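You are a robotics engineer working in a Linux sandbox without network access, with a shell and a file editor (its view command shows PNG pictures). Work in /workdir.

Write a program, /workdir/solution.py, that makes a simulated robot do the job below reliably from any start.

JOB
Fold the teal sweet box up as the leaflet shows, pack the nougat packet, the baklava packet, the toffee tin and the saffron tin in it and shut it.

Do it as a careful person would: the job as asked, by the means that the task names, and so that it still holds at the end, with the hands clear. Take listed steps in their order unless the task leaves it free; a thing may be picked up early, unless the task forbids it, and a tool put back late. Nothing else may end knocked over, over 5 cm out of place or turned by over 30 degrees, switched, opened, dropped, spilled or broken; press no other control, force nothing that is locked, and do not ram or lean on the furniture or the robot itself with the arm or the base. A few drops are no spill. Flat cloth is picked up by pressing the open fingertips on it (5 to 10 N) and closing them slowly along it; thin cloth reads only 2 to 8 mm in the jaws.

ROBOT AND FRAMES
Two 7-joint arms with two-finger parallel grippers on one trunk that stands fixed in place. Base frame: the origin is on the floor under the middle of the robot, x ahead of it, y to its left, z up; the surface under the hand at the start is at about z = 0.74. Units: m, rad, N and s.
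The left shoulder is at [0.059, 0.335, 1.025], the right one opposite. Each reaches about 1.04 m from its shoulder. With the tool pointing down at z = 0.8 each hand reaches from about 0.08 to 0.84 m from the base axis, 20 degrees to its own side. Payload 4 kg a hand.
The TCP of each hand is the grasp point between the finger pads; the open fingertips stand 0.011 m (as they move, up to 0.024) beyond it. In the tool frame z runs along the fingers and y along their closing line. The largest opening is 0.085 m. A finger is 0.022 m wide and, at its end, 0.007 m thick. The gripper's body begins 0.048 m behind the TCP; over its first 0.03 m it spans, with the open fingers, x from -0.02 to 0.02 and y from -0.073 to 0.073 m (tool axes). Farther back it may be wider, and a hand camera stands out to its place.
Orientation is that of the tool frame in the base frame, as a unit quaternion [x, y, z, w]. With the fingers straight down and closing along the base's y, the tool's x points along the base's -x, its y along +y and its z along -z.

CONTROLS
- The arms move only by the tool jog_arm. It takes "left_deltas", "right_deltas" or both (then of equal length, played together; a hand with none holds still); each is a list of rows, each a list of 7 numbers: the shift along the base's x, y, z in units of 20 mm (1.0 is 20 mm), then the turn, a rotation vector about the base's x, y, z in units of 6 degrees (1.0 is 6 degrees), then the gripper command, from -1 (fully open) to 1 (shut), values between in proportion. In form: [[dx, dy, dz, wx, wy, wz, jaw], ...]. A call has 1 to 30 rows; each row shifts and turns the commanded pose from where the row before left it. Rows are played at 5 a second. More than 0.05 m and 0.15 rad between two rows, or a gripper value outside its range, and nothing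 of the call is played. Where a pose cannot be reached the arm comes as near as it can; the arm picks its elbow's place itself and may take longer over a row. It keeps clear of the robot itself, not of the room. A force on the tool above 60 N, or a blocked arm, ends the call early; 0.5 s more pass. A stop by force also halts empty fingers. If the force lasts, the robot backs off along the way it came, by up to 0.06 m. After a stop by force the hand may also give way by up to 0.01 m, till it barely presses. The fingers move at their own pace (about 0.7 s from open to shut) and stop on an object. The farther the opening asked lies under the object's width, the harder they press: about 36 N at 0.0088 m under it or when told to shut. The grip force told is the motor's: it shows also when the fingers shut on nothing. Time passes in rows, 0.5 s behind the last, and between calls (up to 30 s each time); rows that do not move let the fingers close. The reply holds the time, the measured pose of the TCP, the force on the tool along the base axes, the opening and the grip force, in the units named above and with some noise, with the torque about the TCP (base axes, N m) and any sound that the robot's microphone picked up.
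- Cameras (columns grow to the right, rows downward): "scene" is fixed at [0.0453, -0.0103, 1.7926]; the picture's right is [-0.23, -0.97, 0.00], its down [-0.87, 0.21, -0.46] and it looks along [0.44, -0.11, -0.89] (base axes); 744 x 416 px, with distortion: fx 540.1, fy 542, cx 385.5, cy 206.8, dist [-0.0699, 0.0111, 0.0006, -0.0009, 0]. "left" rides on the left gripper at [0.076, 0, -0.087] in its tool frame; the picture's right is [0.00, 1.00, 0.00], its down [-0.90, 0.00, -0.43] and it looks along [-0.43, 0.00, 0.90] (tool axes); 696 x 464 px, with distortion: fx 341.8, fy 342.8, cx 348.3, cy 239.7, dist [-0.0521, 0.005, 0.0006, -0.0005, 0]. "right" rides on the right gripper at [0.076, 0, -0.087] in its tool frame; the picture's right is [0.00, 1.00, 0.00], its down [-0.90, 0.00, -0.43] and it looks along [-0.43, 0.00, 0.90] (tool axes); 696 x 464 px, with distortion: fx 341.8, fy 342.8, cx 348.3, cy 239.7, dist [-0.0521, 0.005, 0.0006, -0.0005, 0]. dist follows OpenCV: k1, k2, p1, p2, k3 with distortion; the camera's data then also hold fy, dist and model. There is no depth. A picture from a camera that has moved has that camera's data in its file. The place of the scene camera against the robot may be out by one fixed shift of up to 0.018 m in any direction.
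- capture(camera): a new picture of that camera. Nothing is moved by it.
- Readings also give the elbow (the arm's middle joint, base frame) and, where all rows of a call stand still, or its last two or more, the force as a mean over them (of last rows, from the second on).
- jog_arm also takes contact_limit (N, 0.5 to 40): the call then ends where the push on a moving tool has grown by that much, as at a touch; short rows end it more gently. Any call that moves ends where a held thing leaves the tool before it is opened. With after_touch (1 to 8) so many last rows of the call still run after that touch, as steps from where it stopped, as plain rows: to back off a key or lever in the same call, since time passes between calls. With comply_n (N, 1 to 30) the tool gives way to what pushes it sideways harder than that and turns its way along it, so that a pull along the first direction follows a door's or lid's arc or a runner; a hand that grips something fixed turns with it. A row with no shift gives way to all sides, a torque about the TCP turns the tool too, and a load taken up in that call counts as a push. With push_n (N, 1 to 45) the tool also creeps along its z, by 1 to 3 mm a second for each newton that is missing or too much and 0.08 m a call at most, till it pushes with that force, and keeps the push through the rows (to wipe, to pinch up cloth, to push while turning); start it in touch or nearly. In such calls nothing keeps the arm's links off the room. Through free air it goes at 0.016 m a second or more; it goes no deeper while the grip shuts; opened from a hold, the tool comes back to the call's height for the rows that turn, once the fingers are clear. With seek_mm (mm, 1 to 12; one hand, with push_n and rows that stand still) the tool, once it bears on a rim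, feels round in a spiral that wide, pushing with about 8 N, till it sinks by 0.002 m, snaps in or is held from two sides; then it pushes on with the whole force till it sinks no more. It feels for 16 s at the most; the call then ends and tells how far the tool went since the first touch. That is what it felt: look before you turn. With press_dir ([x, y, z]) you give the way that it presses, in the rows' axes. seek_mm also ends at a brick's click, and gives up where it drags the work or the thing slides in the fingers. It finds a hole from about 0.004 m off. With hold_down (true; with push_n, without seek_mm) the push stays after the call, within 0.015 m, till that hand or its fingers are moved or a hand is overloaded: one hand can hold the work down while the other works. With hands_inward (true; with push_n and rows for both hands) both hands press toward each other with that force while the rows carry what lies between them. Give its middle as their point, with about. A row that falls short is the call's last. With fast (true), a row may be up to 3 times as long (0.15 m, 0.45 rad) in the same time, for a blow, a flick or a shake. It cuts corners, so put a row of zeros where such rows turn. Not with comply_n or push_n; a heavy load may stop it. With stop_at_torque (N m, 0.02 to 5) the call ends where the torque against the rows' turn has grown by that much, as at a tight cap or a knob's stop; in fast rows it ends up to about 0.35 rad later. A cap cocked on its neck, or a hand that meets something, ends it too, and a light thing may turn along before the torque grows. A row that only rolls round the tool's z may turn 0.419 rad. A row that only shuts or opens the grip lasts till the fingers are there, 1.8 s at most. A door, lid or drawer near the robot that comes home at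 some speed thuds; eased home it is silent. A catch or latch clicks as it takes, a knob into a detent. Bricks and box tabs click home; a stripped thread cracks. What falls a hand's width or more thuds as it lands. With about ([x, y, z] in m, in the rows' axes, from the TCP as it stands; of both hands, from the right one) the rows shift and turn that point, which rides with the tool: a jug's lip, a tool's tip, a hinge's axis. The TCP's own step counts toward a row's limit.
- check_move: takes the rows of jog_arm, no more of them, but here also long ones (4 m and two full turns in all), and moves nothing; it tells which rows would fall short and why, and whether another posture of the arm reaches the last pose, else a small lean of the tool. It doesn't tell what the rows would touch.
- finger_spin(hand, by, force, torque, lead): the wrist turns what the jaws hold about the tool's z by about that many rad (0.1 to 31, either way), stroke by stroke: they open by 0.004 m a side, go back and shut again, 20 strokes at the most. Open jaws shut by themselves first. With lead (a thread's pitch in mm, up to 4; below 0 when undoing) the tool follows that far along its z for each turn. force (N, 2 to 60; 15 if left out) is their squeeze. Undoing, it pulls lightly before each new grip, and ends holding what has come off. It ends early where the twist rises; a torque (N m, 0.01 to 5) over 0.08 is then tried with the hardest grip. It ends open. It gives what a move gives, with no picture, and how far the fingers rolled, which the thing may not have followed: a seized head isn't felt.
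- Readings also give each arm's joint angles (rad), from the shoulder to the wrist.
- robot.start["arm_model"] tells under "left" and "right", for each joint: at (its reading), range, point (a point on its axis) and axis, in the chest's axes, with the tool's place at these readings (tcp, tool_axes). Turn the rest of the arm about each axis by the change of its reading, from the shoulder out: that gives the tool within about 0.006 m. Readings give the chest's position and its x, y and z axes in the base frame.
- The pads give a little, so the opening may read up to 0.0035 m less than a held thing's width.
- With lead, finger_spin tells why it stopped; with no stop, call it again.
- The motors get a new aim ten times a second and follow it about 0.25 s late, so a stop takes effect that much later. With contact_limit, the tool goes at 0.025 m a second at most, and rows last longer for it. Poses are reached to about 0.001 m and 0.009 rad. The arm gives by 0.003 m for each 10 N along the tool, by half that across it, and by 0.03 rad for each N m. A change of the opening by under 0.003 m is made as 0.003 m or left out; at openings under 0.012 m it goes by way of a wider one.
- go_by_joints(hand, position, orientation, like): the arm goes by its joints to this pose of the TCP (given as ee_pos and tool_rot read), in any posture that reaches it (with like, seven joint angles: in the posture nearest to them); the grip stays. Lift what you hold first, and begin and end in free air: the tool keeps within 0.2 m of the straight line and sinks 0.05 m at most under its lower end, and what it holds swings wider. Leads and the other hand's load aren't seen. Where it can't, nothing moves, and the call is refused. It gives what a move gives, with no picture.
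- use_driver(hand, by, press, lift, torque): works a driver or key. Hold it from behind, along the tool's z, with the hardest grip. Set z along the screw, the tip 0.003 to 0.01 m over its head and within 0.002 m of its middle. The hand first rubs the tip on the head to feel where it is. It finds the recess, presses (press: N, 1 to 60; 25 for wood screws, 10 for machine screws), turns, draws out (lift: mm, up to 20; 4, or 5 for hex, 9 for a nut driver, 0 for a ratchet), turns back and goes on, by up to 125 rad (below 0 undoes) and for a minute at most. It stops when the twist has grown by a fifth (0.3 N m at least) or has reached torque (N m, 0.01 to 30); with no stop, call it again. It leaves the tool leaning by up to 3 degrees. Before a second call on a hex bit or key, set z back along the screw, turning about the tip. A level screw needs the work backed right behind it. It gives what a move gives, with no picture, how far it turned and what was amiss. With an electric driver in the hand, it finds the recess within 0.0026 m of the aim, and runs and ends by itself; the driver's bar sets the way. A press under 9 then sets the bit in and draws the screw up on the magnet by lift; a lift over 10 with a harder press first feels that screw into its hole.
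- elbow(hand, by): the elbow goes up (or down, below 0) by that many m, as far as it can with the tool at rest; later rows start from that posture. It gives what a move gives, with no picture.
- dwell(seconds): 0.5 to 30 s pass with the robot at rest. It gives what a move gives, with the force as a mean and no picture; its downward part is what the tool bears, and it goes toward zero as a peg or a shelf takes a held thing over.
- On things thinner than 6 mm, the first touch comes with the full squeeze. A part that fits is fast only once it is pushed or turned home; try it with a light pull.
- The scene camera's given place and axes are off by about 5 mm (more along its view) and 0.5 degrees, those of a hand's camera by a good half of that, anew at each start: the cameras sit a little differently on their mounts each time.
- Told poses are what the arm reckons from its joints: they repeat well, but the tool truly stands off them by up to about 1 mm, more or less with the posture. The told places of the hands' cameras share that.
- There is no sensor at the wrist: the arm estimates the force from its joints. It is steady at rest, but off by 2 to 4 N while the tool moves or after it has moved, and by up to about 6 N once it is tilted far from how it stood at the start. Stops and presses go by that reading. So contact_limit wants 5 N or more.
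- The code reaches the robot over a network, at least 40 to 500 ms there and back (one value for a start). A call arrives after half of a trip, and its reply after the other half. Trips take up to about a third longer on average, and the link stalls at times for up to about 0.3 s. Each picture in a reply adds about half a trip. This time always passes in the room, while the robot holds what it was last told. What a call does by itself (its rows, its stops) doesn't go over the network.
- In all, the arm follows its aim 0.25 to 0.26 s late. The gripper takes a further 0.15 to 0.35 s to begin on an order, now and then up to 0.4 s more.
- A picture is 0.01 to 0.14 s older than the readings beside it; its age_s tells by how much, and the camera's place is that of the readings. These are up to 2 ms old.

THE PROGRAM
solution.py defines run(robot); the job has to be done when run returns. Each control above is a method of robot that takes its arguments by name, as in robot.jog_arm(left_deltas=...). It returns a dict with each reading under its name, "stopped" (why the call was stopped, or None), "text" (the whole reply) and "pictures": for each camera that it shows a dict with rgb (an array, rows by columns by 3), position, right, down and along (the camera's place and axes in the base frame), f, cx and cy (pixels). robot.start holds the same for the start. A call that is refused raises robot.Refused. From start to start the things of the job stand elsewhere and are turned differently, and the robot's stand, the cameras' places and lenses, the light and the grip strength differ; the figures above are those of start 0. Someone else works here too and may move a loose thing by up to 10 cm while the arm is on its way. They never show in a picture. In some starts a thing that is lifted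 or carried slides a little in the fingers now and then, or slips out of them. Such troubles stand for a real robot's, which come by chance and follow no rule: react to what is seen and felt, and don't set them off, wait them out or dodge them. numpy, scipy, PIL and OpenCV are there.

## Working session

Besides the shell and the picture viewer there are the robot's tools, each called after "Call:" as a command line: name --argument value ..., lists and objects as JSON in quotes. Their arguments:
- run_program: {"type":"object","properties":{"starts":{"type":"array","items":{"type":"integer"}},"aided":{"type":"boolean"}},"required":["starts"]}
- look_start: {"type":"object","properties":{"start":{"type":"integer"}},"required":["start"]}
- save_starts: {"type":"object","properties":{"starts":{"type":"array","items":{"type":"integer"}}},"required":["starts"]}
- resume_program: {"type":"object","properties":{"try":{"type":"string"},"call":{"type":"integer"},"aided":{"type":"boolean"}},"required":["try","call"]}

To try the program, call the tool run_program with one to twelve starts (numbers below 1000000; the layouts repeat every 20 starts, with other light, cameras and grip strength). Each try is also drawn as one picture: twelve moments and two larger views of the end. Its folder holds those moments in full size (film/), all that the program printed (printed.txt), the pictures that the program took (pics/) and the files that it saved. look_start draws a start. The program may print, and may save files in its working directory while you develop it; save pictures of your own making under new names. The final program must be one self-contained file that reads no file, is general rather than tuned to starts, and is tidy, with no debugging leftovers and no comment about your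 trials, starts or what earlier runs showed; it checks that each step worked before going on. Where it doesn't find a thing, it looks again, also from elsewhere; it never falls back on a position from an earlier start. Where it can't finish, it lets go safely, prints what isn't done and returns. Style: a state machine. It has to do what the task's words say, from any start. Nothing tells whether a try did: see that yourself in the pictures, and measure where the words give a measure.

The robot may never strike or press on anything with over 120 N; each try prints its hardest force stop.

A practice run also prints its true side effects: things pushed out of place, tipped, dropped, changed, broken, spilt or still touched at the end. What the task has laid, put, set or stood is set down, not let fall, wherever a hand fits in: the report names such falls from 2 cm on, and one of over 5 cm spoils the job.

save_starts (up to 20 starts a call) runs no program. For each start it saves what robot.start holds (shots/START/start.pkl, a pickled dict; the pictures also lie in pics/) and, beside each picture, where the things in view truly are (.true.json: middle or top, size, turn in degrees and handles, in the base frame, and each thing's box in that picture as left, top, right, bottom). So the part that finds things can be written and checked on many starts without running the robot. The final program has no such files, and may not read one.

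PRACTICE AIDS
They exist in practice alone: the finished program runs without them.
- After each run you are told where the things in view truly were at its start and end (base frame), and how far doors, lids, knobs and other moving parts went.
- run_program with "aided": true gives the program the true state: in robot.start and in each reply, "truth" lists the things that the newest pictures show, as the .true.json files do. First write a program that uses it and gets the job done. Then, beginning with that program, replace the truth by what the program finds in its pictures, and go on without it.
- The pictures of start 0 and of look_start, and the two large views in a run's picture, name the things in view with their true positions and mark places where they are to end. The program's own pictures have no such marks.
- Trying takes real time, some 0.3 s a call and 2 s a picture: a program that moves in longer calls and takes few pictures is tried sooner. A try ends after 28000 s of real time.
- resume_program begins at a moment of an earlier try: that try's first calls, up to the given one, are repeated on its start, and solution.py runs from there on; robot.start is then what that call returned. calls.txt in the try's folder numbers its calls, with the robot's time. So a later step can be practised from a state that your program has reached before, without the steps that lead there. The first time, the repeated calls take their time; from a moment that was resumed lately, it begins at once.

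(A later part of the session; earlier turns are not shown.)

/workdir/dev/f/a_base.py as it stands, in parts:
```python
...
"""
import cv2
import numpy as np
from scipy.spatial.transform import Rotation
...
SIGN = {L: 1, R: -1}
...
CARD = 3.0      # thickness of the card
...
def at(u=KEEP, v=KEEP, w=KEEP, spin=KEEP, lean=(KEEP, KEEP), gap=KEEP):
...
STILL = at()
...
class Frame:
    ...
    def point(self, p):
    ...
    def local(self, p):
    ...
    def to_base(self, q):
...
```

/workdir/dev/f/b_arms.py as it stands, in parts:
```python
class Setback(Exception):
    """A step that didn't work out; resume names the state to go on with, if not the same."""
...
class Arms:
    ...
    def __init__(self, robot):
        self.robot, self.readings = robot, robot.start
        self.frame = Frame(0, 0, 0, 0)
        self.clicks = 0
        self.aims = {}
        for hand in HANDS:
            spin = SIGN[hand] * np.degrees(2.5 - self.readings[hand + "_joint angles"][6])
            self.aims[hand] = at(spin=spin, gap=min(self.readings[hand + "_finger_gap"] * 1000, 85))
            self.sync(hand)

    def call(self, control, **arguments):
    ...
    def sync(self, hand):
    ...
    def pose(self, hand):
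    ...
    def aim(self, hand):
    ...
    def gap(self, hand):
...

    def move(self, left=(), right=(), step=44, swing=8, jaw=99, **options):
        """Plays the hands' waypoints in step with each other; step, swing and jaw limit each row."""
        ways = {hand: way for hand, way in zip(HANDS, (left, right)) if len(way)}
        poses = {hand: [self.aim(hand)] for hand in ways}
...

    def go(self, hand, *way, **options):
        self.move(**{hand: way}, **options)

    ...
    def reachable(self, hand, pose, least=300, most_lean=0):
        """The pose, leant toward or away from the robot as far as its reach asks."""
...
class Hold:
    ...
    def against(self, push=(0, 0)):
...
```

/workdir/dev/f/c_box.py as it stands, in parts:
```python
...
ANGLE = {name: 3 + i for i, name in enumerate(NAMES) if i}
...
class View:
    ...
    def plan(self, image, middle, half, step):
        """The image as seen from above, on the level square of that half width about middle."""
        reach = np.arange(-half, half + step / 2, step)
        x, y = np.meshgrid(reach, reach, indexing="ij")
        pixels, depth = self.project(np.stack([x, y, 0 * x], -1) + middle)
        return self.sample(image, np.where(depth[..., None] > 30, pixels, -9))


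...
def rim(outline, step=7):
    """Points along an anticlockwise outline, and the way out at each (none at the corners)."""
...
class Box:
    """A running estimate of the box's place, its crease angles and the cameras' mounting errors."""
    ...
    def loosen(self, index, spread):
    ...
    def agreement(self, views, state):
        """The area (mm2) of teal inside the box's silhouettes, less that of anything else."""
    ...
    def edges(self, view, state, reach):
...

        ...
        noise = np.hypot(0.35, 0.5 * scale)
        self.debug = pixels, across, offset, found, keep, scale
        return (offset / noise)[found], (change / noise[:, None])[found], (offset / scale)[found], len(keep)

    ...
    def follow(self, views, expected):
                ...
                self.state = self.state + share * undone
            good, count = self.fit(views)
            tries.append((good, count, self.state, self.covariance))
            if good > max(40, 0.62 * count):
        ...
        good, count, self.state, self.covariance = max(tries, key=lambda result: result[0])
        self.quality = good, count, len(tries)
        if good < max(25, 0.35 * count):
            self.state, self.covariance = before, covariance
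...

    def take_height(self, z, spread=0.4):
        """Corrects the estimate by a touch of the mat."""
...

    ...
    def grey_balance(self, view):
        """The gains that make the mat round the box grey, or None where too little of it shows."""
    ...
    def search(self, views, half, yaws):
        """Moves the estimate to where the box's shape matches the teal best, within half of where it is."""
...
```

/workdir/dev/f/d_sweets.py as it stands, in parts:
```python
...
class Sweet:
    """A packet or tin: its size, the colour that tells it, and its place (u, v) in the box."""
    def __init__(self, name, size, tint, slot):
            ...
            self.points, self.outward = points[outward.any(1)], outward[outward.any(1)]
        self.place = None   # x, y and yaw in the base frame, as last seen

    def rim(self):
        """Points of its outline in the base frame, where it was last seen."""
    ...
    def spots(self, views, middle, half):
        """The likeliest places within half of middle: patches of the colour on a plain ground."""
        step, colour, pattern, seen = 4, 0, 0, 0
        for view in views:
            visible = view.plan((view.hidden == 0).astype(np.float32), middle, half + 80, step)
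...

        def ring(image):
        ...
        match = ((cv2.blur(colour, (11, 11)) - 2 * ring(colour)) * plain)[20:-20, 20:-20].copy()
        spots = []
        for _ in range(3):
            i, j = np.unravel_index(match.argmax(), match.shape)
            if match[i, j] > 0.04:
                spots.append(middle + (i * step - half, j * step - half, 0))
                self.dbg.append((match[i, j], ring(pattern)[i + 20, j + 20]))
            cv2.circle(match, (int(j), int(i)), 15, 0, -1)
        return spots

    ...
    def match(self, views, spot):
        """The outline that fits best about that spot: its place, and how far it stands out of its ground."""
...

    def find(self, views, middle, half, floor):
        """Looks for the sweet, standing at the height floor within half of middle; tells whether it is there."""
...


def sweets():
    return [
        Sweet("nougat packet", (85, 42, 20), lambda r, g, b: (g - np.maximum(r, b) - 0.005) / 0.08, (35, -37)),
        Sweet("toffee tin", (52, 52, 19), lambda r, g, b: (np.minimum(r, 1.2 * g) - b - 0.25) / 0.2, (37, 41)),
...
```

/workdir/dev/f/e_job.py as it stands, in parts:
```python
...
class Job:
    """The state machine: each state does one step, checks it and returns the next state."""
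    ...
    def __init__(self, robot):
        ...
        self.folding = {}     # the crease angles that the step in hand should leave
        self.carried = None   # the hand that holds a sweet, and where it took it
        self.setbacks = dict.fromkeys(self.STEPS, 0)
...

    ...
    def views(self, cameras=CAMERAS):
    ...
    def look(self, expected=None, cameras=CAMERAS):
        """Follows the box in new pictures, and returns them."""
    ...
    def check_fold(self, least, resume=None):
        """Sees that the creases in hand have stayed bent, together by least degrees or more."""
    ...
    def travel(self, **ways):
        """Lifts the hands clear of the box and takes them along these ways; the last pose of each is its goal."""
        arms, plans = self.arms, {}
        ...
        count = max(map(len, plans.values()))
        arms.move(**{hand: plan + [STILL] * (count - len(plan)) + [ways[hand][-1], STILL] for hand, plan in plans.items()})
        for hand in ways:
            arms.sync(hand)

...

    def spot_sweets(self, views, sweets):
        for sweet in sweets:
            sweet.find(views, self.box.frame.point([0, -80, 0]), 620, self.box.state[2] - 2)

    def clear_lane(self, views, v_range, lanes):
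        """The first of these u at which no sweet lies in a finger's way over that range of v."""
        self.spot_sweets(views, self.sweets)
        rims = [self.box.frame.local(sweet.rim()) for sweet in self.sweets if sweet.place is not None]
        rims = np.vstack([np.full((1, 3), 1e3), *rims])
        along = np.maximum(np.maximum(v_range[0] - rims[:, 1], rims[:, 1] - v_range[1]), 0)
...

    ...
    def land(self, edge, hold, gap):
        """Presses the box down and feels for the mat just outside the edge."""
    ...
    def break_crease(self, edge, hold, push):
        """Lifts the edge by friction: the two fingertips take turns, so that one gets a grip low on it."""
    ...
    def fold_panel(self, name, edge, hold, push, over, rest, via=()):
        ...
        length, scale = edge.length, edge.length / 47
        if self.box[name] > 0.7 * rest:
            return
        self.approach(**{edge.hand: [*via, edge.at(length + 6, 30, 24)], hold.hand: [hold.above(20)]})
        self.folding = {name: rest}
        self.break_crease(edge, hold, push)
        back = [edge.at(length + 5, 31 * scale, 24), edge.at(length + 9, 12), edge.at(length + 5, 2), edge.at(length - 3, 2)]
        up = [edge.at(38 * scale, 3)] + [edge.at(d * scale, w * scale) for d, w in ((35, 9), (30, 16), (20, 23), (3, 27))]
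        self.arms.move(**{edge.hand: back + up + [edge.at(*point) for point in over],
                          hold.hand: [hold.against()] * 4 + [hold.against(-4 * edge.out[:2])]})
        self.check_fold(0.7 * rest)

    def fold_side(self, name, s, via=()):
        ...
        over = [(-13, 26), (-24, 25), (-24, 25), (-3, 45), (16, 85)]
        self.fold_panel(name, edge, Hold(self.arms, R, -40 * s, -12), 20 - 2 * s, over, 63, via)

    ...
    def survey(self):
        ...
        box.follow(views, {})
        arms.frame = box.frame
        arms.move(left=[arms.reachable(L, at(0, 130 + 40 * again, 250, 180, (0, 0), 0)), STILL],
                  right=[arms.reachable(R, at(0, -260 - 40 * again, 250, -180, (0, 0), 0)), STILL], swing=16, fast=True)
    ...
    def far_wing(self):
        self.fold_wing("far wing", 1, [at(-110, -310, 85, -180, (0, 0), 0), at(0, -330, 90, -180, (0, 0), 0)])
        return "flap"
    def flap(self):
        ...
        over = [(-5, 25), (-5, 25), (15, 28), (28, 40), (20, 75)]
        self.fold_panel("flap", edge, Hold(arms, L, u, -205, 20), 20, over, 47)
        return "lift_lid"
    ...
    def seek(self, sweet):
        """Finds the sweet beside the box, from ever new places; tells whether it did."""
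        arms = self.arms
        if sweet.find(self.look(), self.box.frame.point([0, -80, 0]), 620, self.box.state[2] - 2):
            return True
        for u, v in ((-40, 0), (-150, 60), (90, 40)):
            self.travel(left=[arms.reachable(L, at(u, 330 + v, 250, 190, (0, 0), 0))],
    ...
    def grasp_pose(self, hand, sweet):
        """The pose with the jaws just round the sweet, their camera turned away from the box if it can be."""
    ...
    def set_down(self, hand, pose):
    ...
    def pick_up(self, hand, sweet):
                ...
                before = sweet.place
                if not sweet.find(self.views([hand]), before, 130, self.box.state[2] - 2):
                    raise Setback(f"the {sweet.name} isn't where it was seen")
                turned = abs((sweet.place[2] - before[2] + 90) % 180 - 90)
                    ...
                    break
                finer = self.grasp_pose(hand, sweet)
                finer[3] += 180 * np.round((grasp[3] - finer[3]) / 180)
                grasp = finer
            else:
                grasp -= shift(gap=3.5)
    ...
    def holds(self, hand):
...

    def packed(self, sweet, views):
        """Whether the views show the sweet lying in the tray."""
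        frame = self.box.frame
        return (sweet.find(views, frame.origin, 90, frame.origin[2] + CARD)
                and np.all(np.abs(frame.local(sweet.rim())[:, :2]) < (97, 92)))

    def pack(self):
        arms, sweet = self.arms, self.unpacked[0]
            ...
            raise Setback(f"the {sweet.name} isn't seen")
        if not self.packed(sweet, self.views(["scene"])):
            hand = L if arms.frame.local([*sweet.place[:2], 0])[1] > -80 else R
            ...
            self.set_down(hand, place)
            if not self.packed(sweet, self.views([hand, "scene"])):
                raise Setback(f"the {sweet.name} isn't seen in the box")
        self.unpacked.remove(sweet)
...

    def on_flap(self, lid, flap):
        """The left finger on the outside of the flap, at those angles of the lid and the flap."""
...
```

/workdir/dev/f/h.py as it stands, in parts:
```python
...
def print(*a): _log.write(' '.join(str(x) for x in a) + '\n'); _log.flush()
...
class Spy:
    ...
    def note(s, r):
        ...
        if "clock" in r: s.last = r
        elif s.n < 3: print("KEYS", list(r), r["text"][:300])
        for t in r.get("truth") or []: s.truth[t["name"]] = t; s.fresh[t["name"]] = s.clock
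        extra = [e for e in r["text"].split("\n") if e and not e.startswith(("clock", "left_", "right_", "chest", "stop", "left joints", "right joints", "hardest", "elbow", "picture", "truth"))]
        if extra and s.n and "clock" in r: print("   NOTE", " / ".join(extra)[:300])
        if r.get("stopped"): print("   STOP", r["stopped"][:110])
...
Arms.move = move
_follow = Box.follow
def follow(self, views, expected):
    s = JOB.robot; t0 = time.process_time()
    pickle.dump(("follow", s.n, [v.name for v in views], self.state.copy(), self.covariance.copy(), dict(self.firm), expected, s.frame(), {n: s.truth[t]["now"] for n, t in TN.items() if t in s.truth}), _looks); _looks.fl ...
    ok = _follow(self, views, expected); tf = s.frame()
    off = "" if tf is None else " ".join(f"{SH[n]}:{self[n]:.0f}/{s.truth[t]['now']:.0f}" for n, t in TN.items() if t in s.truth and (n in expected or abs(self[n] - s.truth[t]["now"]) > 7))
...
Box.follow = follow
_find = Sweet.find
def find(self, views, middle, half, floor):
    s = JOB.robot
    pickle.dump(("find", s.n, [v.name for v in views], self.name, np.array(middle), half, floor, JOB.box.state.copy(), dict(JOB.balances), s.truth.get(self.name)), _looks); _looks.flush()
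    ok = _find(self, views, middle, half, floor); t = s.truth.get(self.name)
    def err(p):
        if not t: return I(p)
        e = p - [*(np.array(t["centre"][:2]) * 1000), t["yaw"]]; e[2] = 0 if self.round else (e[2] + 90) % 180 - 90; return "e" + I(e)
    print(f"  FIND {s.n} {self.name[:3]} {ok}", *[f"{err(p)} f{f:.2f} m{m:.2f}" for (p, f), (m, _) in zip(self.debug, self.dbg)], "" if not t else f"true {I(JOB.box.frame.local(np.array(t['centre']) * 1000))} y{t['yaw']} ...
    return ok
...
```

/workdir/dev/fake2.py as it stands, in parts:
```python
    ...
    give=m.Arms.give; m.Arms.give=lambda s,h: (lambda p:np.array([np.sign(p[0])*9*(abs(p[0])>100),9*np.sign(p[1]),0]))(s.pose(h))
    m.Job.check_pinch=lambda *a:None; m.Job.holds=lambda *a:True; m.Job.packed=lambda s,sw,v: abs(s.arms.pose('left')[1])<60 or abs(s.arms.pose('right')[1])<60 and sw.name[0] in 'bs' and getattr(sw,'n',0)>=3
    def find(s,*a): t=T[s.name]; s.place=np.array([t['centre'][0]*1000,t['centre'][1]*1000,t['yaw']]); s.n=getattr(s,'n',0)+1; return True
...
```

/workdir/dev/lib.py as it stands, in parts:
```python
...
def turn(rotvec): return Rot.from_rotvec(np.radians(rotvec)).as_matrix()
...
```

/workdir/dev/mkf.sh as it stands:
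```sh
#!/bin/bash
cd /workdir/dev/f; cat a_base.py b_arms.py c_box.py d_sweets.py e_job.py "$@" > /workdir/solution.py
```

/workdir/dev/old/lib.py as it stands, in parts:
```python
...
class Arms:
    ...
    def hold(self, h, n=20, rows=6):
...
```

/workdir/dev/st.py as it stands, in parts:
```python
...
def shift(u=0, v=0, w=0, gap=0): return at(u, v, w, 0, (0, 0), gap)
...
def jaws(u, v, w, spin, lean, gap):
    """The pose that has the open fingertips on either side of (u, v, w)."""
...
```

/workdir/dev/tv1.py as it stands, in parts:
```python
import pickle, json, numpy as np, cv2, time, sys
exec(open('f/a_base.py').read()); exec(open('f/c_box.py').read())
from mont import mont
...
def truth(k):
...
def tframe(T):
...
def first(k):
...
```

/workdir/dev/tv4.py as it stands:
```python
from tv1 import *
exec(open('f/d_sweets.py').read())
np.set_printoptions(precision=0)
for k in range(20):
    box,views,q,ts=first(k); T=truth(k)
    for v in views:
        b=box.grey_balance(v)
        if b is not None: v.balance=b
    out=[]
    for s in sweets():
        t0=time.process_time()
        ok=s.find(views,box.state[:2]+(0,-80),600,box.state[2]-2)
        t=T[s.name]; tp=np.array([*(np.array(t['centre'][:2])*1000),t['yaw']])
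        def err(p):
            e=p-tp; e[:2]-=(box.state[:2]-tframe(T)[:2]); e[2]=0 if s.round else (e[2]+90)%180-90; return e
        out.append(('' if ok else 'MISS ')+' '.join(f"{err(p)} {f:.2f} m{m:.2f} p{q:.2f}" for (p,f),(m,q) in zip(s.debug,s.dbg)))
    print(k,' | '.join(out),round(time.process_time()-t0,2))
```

```bash
cd /workdir/dev
python3 - <<'E'
def sub(p, *pairs):
    s=open(p).read()
    for a,b in zip(pairs[::2],pairs[1::2]):
        assert s.count(a)==1,(p,a,s.count(a)); s=s.replace(a,b)
    open(p,'w').write(s)
open('/workdir/dev/ed.py','w').write('''def sub(p, *pairs):
    s=open(p).read()
    for a,b in zip(pairs[::2],pairs[1::2]):
        assert s.count(a)==1,(p,a,s.count(a)); s=s.replace(a,b)
    open(p,'w').write(s)
''')
sub('f/a_base.py','import cv2\n','import re\n\nimport cv2\n')
s=open('f/b_arms.py').read()
a=s.index('    def move(self'); b=s.index('    def go(self')
s=s[:a]+'''    def spread(self, ways, step, swing, jaw):
        """The hands' poses row by row; step, swing and jaw limit a row's shift, turn and change of gap."""
        poses = {hand: [self.aim(hand)] for hand in ways}
        for i in range(max(map(len, ways.values()))):
            goals, rows = {}, 1
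            for hand, way in ways.items():
                goal = way[i] if i < len(way) else STILL
                goals[hand] = np.where(np.isnan(goal), poses[hand][-1], goal)
                change = goals[hand] - poses[hand][-1]
                spin, tilt = abs(change[3]), np.hypot(*change[4:6])
                need = max((np.linalg.norm(change[:3]) + 0.43 * tilt) / step,
                           (np.hypot(spin, tilt) + 0.4 * min(spin, tilt)) / swing, abs(change[6]) / jaw)
                rows = max(rows, int(np.ceil(need - 1e-6)))
            for hand, goal in goals.items():
                poses[hand] += list(np.linspace(poses[hand][-1], goal, rows + 1)[1:])
        return poses

    def move(self, left=(), right=(), step=44, swing=8, jaw=99, **options):
        """Plays the hands' waypoints in step with each other."""
        poses = self.spread({hand: way for hand, way in zip(HANDS, (left, right)) if len(way)}, step, swing, jaw)
        for i in range(0, max(map(len, poses.values())) - 1, 30):
            parts = {hand: [self.frame.to_base(pose) for pose in way[i:i + 31]] for hand, way in poses.items()}
            deltas = {hand + "_deltas": list(map(self.row, part, part[1:])) for hand, part in parts.items()}
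            self.call(self.robot.jog_arm, **deltas, **options)
            self.aims.update({hand: part[-1] for hand, part in parts.items()})
            stopped, aims = self.readings["stopped"], {hand: self.aim(hand) for hand in HANDS}
            if not stopped and "out of reach" not in self.readings["text"]:
                continue
            for hand in HANDS if stopped else poses:
                self.sync(hand)
            if stopped and "contact_limit" in options:
                return
            let_go = re.search(r"row (\\d+).*held thing left", stopped or "")
            if let_go and not self.carried:
                # Shut fingers that only push a panel count as holding it, so the rest is played on.
                rest = {hand: poses.get(hand, [])[i + max(int(let_go[1]), 1):] or [aims[hand]] for hand in HANDS}
                return self.move(**rest, step=step, swing=swing, **options)
            raise Setback(stopped or "a pose is out of reach")

'''+s[b:]
s=s.replace('''        self.clicks = 0
''','''        self.clicks = 0
        self.carried = None   # the hand that holds a sweet, and where it took it
''')
open('f/b_arms.py','w').write(s)

sub('f/c_box.py',
'''        """The image as seen from above, on the level square of that half width about middle."""
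        reach = np.arange(-half, half + step / 2, step)
        x, y = np.meshgrid(reach, reach, indexing="ij")
''','''        """The image as seen from above, on the level rectangle of those half widths about middle."""
        x, y = np.meshgrid(*(np.arange(-h, h + step / 2, step) for h in half * np.ones(2)), indexing="ij")
''',
'''            good, count = self.fit(views)
''','''            if self["back wall"] > 5:
                self.search_lid(views)
            good, count = self.fit(views)
''',
'''    def take_height(''','''    def search_lid(self, views):
        """The raised lid swings freely: tries its angles all over, and keeps a pair that matches clearly better."""
        indices = [ANGLE["back wall"], ANGLE["lid"]]

        def posed(angles):
            state = self.state.copy()
            state[indices] = angles
            return state
        pairs = [(15, 0), (30, 0), (30, 15), (42, 20), (42, 40), (53, 57), (65, 35), (70, 70), (88, 45), (88, 72), (89, 92)]
        best = max(pairs, key=lambda pair: self.agreement(views, posed(pair)))
        best = max((np.add(best, (a, b)) for a in (-7, 0, 7) for b in (-8, 0, 8)),
                   key=lambda pair: self.agreement(views, posed(pair)))
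        if self.agreement(views, posed(best)) > self.agreement(views, self.state) + 600:
            self.state, self.covariance = posed(best), self.covariance.copy()
            for index in indices:
                self.loosen(index, 10)

    def take_height(''')

sub('f/d_sweets.py',
'''        self.place = None   # x, y and yaw in the base frame, as last seen
''','''        self.place = None   # x, y and yaw in the base frame, as last seen
        self.ruled_out = []   # places where a close look didn't show it
''',
'''        """The likeliest places within half of middle: patches of the colour on a plain ground."""
        step, colour, pattern, seen = 4, 0, 0, 0
''','''        """The likeliest places within half of middle, and how likely: patches of the colour on a plain ground."""
        step, colour, pattern, seen, half = 4, 0, 0, 0, half * np.ones(2)
''',
'''        spots = []
        for _ in range(3):
            i, j = np.unravel_index(match.argmax(), match.shape)
            if match[i, j] > 0.04:
                spots.append(middle + (i * step - half, j * step - half, 0))
                self.dbg.append((match[i, j], ring(pattern)[i + 20, j + 20]))
''','''        spots = []
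        for _ in range(3):
            i, j = np.unravel_index(match.argmax(), match.shape)
            if match[i, j] > 0.04:
                spots.append((middle + (i * step - half[0], j * step - half[1], 0), match[i, j]))
''',
s[:0]+open('f/d_sweets.py').read()[open('f/d_sweets.py').read().index('    def find(self'):open('f/d_sweets.py').read().index('\n\ndef sweets')],
'''    def candidates(self, views, middle, half, floor):
        spots = self.spots(views, np.array([*middle[:2], floor + self.size[2]]), half)
        return [(*self.match(views, spot), colour) for spot, colour in spots]

    def find(self, views, middle, half, floor):
        """Looks for the sweet, standing at the height floor within half of middle; tells whether it is there."""
        found = [(fit * colour ** 0.5, place) for place, fit, colour in self.candidates(views, middle, half, floor)
                 if fit > 0.22 and all(np.linalg.norm(place[:2] - other[:2]) > 25 for other in self.ruled_out)]
        if found:
            self.place = max(found, key=lambda pair: pair[0])[1]
        return bool(found)
''')

sub('f/h.py',
'''    ok = _find(self, views, middle, half, floor); t = s.truth.get(self.name)
''','''    ok = _find(self, views, middle, half, floor); t = s.truth.get(self.name)
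''',
'''*[f"{err(p)} f{f:.2f} m{m:.2f}" for (p, f), (m, _) in zip(self.debug, self.dbg)]''','''*[("*" if p is self.place else "") + f"{err(p)} f{f:.2f} m{m:.2f}" for p, f, m in self.debug]''',
'''_find = Sweet.find
''','''_find, _cand = Sweet.find, Sweet.candidates
def cand(self, *a): self.debug = _cand(self, *a); return self.debug
Sweet.candidates = cand
''',
'''        if extra and s.n and "clock" in r: print''','''        extra = [e for e in extra if not e.endswith("as far as the arm can: row 1")]
        if extra and s.n and "clock" in r: print''',
'''        elif s.n < 3: print("KEYS", list(r), r["text"][:300])
''','',
'''    ok = _follow(self, views, expected); tf''','''    self.quality = []; ok = _follow(self, views, expected); tf''',
'''_follow = Box.follow
''','''_follow, _fit = Box.follow, Box.fit
def fit(self, *a): q = _fit(self, *a); self.quality += q; return q
Box.fit = fit
''')
sub('f/c_box.py','        self.quality = good, count, len(tries)\n','','        self.debug = pixels, across, offset, found, keep, scale\n','')

p='f/e_job.py'
s=open(p).read().replace('self.carried','self.arms.carried'); open(p,'w').write(s)
sub(p,
'''        self.arms.carried = None   # the hand that holds a sweet, and where it took it
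''','''        self.home = None      # where the box was first seen: the sweets lie to either side of it
''',
'''        arms.move(**{hand: plan + [STILL] * (count - len(plan)) + [ways[hand][-1], STILL] for hand, plan in plans.items()})
''','''        arms.move(**{hand: plan[:2] + [STILL] * (count - len(plan)) + plan[2:] + [ways[hand][-1], STILL]
                     for hand, plan in plans.items()})
''',
'''        """Lifts the hands clear of the box and takes them along these ways; the last pose of each is its goal."""''',
'''        """Lifts the hands clear of the box and takes them along these ways; the shorter way waits for the longer."""''',
'''    def spot_sweets(self, views, sweets):
        for sweet in sweets:
            sweet.find(views, self.box.frame.point([0, -80, 0]), 620, self.box.state[2] - 2)
''','''    def spot(self, sweet, views):
        return sweet.find(views, self.home.point([-10, -60, 0]), (252, 600), self.box.state[2] - 2)
''',
'''        self.spot_sweets(views, self.sweets)
        rims = [self.box.frame.local(sweet.rim()) for sweet in self.sweets if sweet.place is not None]
''','''        rims = [self.box.frame.local(sweet.rim()) for sweet in self.sweets if self.spot(sweet, views) or sweet.place is not None]
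''',
'''        if self.box[name] > 0.7 * rest:
            return
''','''        if self.box[name] > rest - 13:
            return
''',
'''        self.break_crease(edge, hold, push)
        back = [edge.at(length + 5, 31 * scale, 24), edge.at(length + 9, 12), edge.at(length + 5, 2), edge.at(length - 3, 2)]
''','''        if self.box[name] < 25:
            self.break_crease(edge, hold, push)
        else:
            self.land(edge, hold, 24)
        back = [edge.at(length + 5, 31 * scale, 24), edge.at(length + 9, 12), STILL, STILL, STILL, STILL,
                edge.at(length + 5, 2), edge.at(length - 3, 2)]
''',
'''[hold.against()] * 4 + [hold.against(-4 * edge.out[:2])]})
        self.check_fold(0.7 * rest)''','''[hold.against()] * len(back) + [hold.against(-4 * edge.out[:2])]})
        self.check_fold(rest - 13)''',
'over, 63, via)','over, 60, via)',
'over, 47)','over, 45)',
'''        arms.frame = box.frame
        arms.move(left=[arms.reachable(L, at(0, 130''','''        arms.frame = self.home = box.frame
        arms.move(left=[arms.reachable(L, at(0, 130''',
'''[at(-110, -310, 85, -180, (0, 0), 0), at(0, -330, 90, -180, (0, 0), 0)]''','''[at(-120, -350, 85, -180, (0, 0), 0), at(60, -350, 90, -180, (0, 0), 0)]''',
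'''        if sweet.find(self.look(), self.box.frame.point([0, -80, 0]), 620, self.box.state[2] - 2):
            return True
        for u''','''        if self.spot(sweet, self.look()):
            return True
        for u''',
'''            if sweet.find(self.look(), self.box.frame.point([0, -80, 0]), 620, self.box.state[2] - 2):
                return True
        return False''','''            if self.spot(sweet, self.look()):
                return True
        sweet.ruled_out.clear()
        return False''',
'''                if not sweet.find(self.views([hand]), before, 130, self.box.state[2] - 2):
                    raise''','''                if not sweet.find(self.views([hand]), before, 132, self.box.state[2] - 2):
                    sweet.ruled_out.append(before)
                    raise''',
'''                finer = self.grasp_pose(hand, sweet)
                finer[3] += 180 * np.round((grasp[3] - finer[3]) / 180)
                grasp = finer
''','''                if height == 100:
                    finer = self.grasp_pose(hand, sweet)
                    finer[3] += 180 * np.round((grasp[3] - finer[3]) / 180)
                    grasp = finer
''',
'''    def packed(self, sweet, views):
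        """Whether the views show the sweet lying in the tray."""
        frame = self.box.frame
        return (sweet.find(views, frame.origin, 90, frame.origin[2] + CARD)
                and np.all(np.abs(frame.local(sweet.rim())[:, :2]) < (97, 92)))
''','''    def in_tray(self, sweet):
        return np.all(np.abs(self.box.frame.local(sweet.rim())[:, :2]) < (97, 92))
''',
'''        if not self.packed(sweet, self.views(["scene"])):''','''        if not self.in_tray(sweet):''',
'''            if not self.packed(sweet, self.views([hand, "scene"])):
''','''            seen = sweet.find(self.views([hand, "scene"]), arms.frame.origin, 92, arms.frame.origin[2] + CARD)
            if not (seen and self.in_tray(sweet)):
''')
s=open('fake2.py').read()
s=s.replace("m.Job.packed=lambda s,sw,v: abs(s.arms.pose('left')[1])<60 or abs(s.arms.pose('right')[1])<60 and sw.name[0] in 'bs' and getattr(sw,'n',0)>=3","m.Job.in_tray=lambda s,sw: abs(s.arms.pose('left')[1])<60 or abs(s.arms.pose('right')[1])<60")
open('fake2.py','w').write(s)
E
./mkf.sh h.py; python3 fake2.py 0 7| tail -42; cat tv1.py
```

```text
== near_side call 4 t8
== far_side call 8 t22
== front_ears call 12 t37
== inner_wall call 18 t58
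== front_wall call 25 t75
== roll_over call 29 t84
== lock call 42 t105
== back_ears call 53 t124
== near_wing call 63 t148
== far_wing call 67 t164
== flap call 71 t180
== lift_lid call 76 t198
== back_wall call 82 t212
== pack call 85 t222
== pack call 96 t245
== pack call 107 t266
== pack call 118 t288
== shut call 129 t310
The box is folded, packed and shut.

7 ok 336.0 134
== survey call 0 t0
== near_side call 4 t8
== far_side call 8 t22
== front_ears call 12 t37
== inner_wall call 18 t58
== front_wall call 25 t75
== roll_over call 29 t84
== lock call 42 t106
== back_ears call 53 t124
== near_wing call 63 t147
== far_wing call 67 t164
== flap call 71 t180
== lift_lid call 76 t198
== back_wall call 82 t212
== pack call 85 t222
== pack call 96 t247
== pack call 107 t266
== pack call 118 t287
== shut call 129 t309
The box is folded, packed and shut.

import pickle, json, numpy as np, cv2, time, sys
exec(open('f/a_base.py').read()); exec(open('f/c_box.py').read())
from mont import mont
np.set_printoptions(suppress=True, linewidth=200, precision=1)
PIV = {"": (0, 0), "inner wall": (0, 170), "wall top": (0, 143.1), "front wall": (0, 115.8), "lid": (0, -226.2), "back wall": (0, -116), "lid flap": (0, -332.1),
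       "left lid wing": (110.5, -229.5), "right lid wing": (-110.5, -229.5), "left front ear": (120.5, 117.3), "right front ear": (-120.5, 117.3),
       "left side": (120.9, 0), "right side": (-120.9, 0), "left back ear": (120.3, -115.5), "right back ear": (-120.3, -115.5)}
def truth(k):
    T={}
    for c in ('scene','left','right'):
        j=json.load(open(f'/workdir/shots/{k}/pics/000_{c}.true.json'))
        T.update({t['name']:t for t in (j if isinstance(j,list) else j.get('things',j.get('truth')))})
    return T
def tframe(T):
    a,b=[],[]
    for k,uv in PIV.items():
        t=T.get(("teal sweet box "+k).strip())
        if t and abs(t["centre"][2]-0.7455)<0.0012: a.append(uv); b.append(np.array(t["centre"][:2])*1000)
    a,b=np.array(a),np.array(b); ac,bc=a-a.mean(0),b-b.mean(0)
    th=np.degrees(np.arctan2((ac[:,0]*bc[:,1]-ac[:,1]*bc[:,0]).sum(),(ac*bc).sum()))
    return np.array([*(b.mean(0)-turn([0,0,th])[:2,:2]@a.mean(0)),743.6,th])
def draw(box,v,scale=1):
    im=v.rgb.copy(); im[v.hidden>0]*=0.6; im=cv2.resize(im.astype(np.uint8)[...,::-1],None,fx=scale,fy=scale,interpolation=cv2.INTER_CUBIC)
    box.debug=None; box.edges(v,box.state,3)
    if box.debug:
        px,ac,off,found,keep,sc=box.debug
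        for p,o,f,s in zip(px,off,found,sc):
            cv2.circle(im,tuple(((p+0.5)*scale-0.5).round().astype(int)),1,(0,255,0) if f and abs(o/s)<2 else (0,0,255),-1)
    return im
def first(k):
    s=pickle.load(open(f'/workdir/shots/{k}/start.pkl','rb'))
    t0=time.process_time()
    views=[View(c,p,limbs(s,c)) for c,p in s['pictures'].items()]
    t1=time.process_time()
    box=Box(); box.search(views,330,(0,)); box.search(views,36,range(-12,13,3)); t2=time.process_time()
    for i,sp in ((0,20),(1,20),(3,4)): box.loosen(i,sp)
    q=box.fit(views,(20,14,9,6,4,3)); t3=time.process_time()
    return box,views,q,(t1-t0,t2-t1,t3-t2)
if __name__=='__main__':
    ims=[]
    for k in range(20):
        box,views,q,ts=first(k)
        print(k,q,box.state[:4]-tframe(truth(k)),np.sqrt(np.diag(box.covariance))[:4],box.state[18:],np.round(np.array(ts)*1000))
        if k in (0,14): ims+=[draw(box,v) for v in views]
    mont(ims,3,'/workdir/tmp/m.png',600)
```

```bash
cd /workdir/dev && python3 - <<'E'
from ed import sub
p='f/e_job.py'
s=open(p).read()
a=s.index('    def pack(self):'); b=s.index('    def on_flap')
s=s[:a]+'''    def put_in(self, hand, sweet, grasp):
        arms, spin = self.arms, SIGN[hand] * 270
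        lean = turn([0, 0, spin - grasp[3]])[:2, :2] @ grasp[4:6]
        place = jaws(*sweet.slot, CARD + 5, spin, lean, grasp[6])
        self.travel(**{hand: [place + shift(w=62)]})
        if not self.holds(hand):
            raise Setback(f"the {sweet.name} slipped out")
        before = self.box.state[:2].copy()
        self.look(cameras=("scene", hand))
        if np.linalg.norm(self.box.state[:2] - before) > 12:
            self.travel(**{hand: [place + shift(w=62)]})
        self.set_down(hand, place)

    def pack(self):
        arms, sweet = self.arms, self.unpacked[0]
        away = {L: at(0, 230, 150, 270, (0, 0), 0), R: at(0, -370, 200, -270, (0, 0), 0)}
        in_the_way = {hand: [arms.reachable(hand, away[hand])] for hand in HANDS if abs(arms.pose(hand)[1]) < 150}
        if in_the_way:
            self.travel(**in_the_way)
        if not self.seek(sweet):
            raise Setback(f"the {sweet.name} isn't seen")
        found = sweet.place
        u, v, _ = arms.frame.local([*found[:2], 0])
        hand = L if v > -80 else R
        if self.in_tray(sweet):
            self.travel(**{hand: [arms.reachable(hand, at(u, v, 110, SIGN[hand] * 270, (0, 0), 60))]})
        else:
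            self.put_in(hand, sweet, self.pick_up(hand, sweet))
        seen = sweet.find(self.views([hand, "scene"]), arms.frame.origin, 92, arms.frame.origin[2] + CARD)
        if not (seen and self.in_tray(sweet)):
            sweet.ruled_out.append(found)
            raise Setback(f"the {sweet.name} isn't seen in the box")
        self.unpacked.remove(sweet)
        return "pack" if self.unpacked else "shut"

'''+s[b:]
open(p,'w').write(s)
sub(p,'(252, 600), self.box.state[2] - 2)','(252, 600), self.box.state[2] - 2, 0.22)')
sub('f/d_sweets.py','def find(self, views, middle, half, floor):','def find(self, views, middle, half, floor, least_fit=0.3):','if fit > 0.22 and','if fit > least_fit and')
sub('f/h.py','def find(self, views, middle, half, floor):','def find(self, views, middle, half, floor, *a):','_find(self, views, middle, half, floor);','_find(self, views, middle, half, floor, *a);')
open('tv4.py','w').write('''from tv1 import *
exec(open('f/d_sweets.py').read())
np.set_printoptions(precision=0)
for k in range(20):
    box,views,q,ts=first(k); T=truth(k)
    for v in views:
        b=box.grey_balance(v)
        if b is not None: v.balance=b
    out=[]
    for s in sweets():
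        t0=time.process_time()
        ok=s.find(views,box.state[:2]+(-10,-60),(252,600),box.state[2]-2,0.22); dt=time.process_time()-t0
        t=T[s.name]; tp=np.array([*(np.array(t['centre'][:2])*1000),t['yaw']])
        def err(p):
            e=p-tp; e[:2]-=(box.state[:2]-tframe(T)[:2]); e[2]=0 if s.round else (e[2]+90)%180-90; return e
        out.append(str(err(s.place)) if ok else 'MISS')
    print(k,' | '.join(out),round(dt,2))
''')
open('sm.py','w').write('''"""Compact summary of a run's logs."""
import sys,glob,re
runs=sorted(glob.glob('/workdir/runs/*')); n=sys.argv[1] if len(sys.argv)>1 else runs[-1].split('/')[-1][:3]
for d in sorted(glob.glob(f'/workdir/runs/{n}_*')):
    try: L=open(d+'/log.txt').read().split('\\n')
    except FileNotFoundError: print(d,'no log'); continue
    print('##',d.split('/')[-1]); st=''; A={}; last=''; marks=[]
    for l in L:
        if l.startswith('=='): st=l.split()[1]; marks.append(f"{st[:6]}@{l.split()[3]}")
        elif re.match(r' \\d+ t',l): last=l.split()[0]; A.update(dict(re.findall(r'(\\w+)=(-?\\d+)',l)))
        elif l.startswith('  LOOK'):
            e=re.search(r'err (\\S+)',l); bad=[m for m in re.findall(r'(\\w+):(-?\\d+)/(-?\\d+)',l) if m[0] not in('wt','iw') and abs(int(m[1])-int(m[2]))>12]
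            if 'ok=False' in l or e and max(abs(float(x)) for x in e[1].split(','))>3.2 and st!='survey' or bad and st not in('roll_over','lift_lid','back_wall'): print('   ',st,l.strip()[:150])
        elif l.startswith('  FIND'):
            e=re.search(r'\\*e(\\S+)',l)
            if st=='pack' and (' False ' in l or e and max(abs(float(x)) for x in e[1].split(','))>4.5): print('   ',l.strip()[:150])
        elif l.strip(): print('   ',st,last,l.strip().replace('; the commanded pose is now the measured one','')[:140])
    if '-m' in sys.argv: print('   ',*marks)
    print('    END',' '.join(f'{k}={v}' for k,v in A.items()))
''')
E
./mkf.sh h.py; python3 fake2.py 0 | tail -3; python3 tv4.py
```

```text
== shut call 129 t310
The box is folded, packed and shut.

0 [2. 1. 0.] | [-1. -1.  0.] | [ 1.  1. -1.] | [1. 1. 0.] 0.19
1 [-2. -0. -1.] | [-3. -0.  0.] | [3. 0. 2.] | [3. 1. 0.] 0.15
2 [8. 1. 0.] | [-0.  2.  0.] | [0. 1. 0.] | [ 1. -0.  0.] 0.17
3 [0. 2. 0.] | [1. 2. 0.] | [ 0. -0. -2.] | [1. 0. 0.] 0.17
4 [-1. -1. -1.] | [-1. -1.  0.] | [ 2.  0. -1.] | [2. 1. 0.] 0.17
5 [-0.  0.  1.] | [0. 3. 0.] | [-2.  1. -1.] | [ 2. -1.  0.] 0.2
6 [2. 8. 0.] | [-2.  4.  0.] | [-383.  562.   49.] | [-1.  0.  0.] 0.14
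7 [-1.  1.  2.] | [0. 3. 0.] | MISS | [1. 0. 0.] 0.15
8 MISS | [2. 1. 0.] | [-11.  14.  45.] | [1. 0. 0.] 0.16
9 [0. 1. 0.] | [0. 1. 0.] | [ 1. -1.  0.] | [-0.  3.  0.] 0.13
10 [2. 2. 0.] | [-1.  0.  0.] | [-1. -0.  0.] | MISS 0.15
11 [1. 2. 1.] | [-3.  9.  0.] | [-0.  0.  0.] | [-0.  1.  0.] 0.14
12 [0. 2. 1.] | MISS | [-4.  1.  1.] | [-0.  1.  0.] 0.16
13 [1. 1. 0.] | [0. 1. 0.] | [1. 2. 1.] | [ 3. -1.  0.] 0.17
14 [2. 1. 0.] | [3. 3. 0.] | [1. 0. 0.] | [-1.  2.  0.] 0.13
15 [33.  7. -3.] | [ 0. -2.  0.] | [0. 1. 0.] | MISS 0.17
16 [2. 2. 0.] | [1. 2. 0.] | [ 1. -1. -1.] | [ 0. -0.  0.] 0.16
17 [ 1. -0.  2.] | [0. 3. 0.] | [4. 1. 0.] | [-1.  1.  0.] 0.13
18 [ 2.  1. -1.] | [1. 1. 0.] | [-2.  2.  1.] | [-2.  2.  0.] 0.13
19 [2. 1. 0.] | [1. 1. 0.] | [-2.  6. -2.] | [0. 2. 0.] 0.12
```

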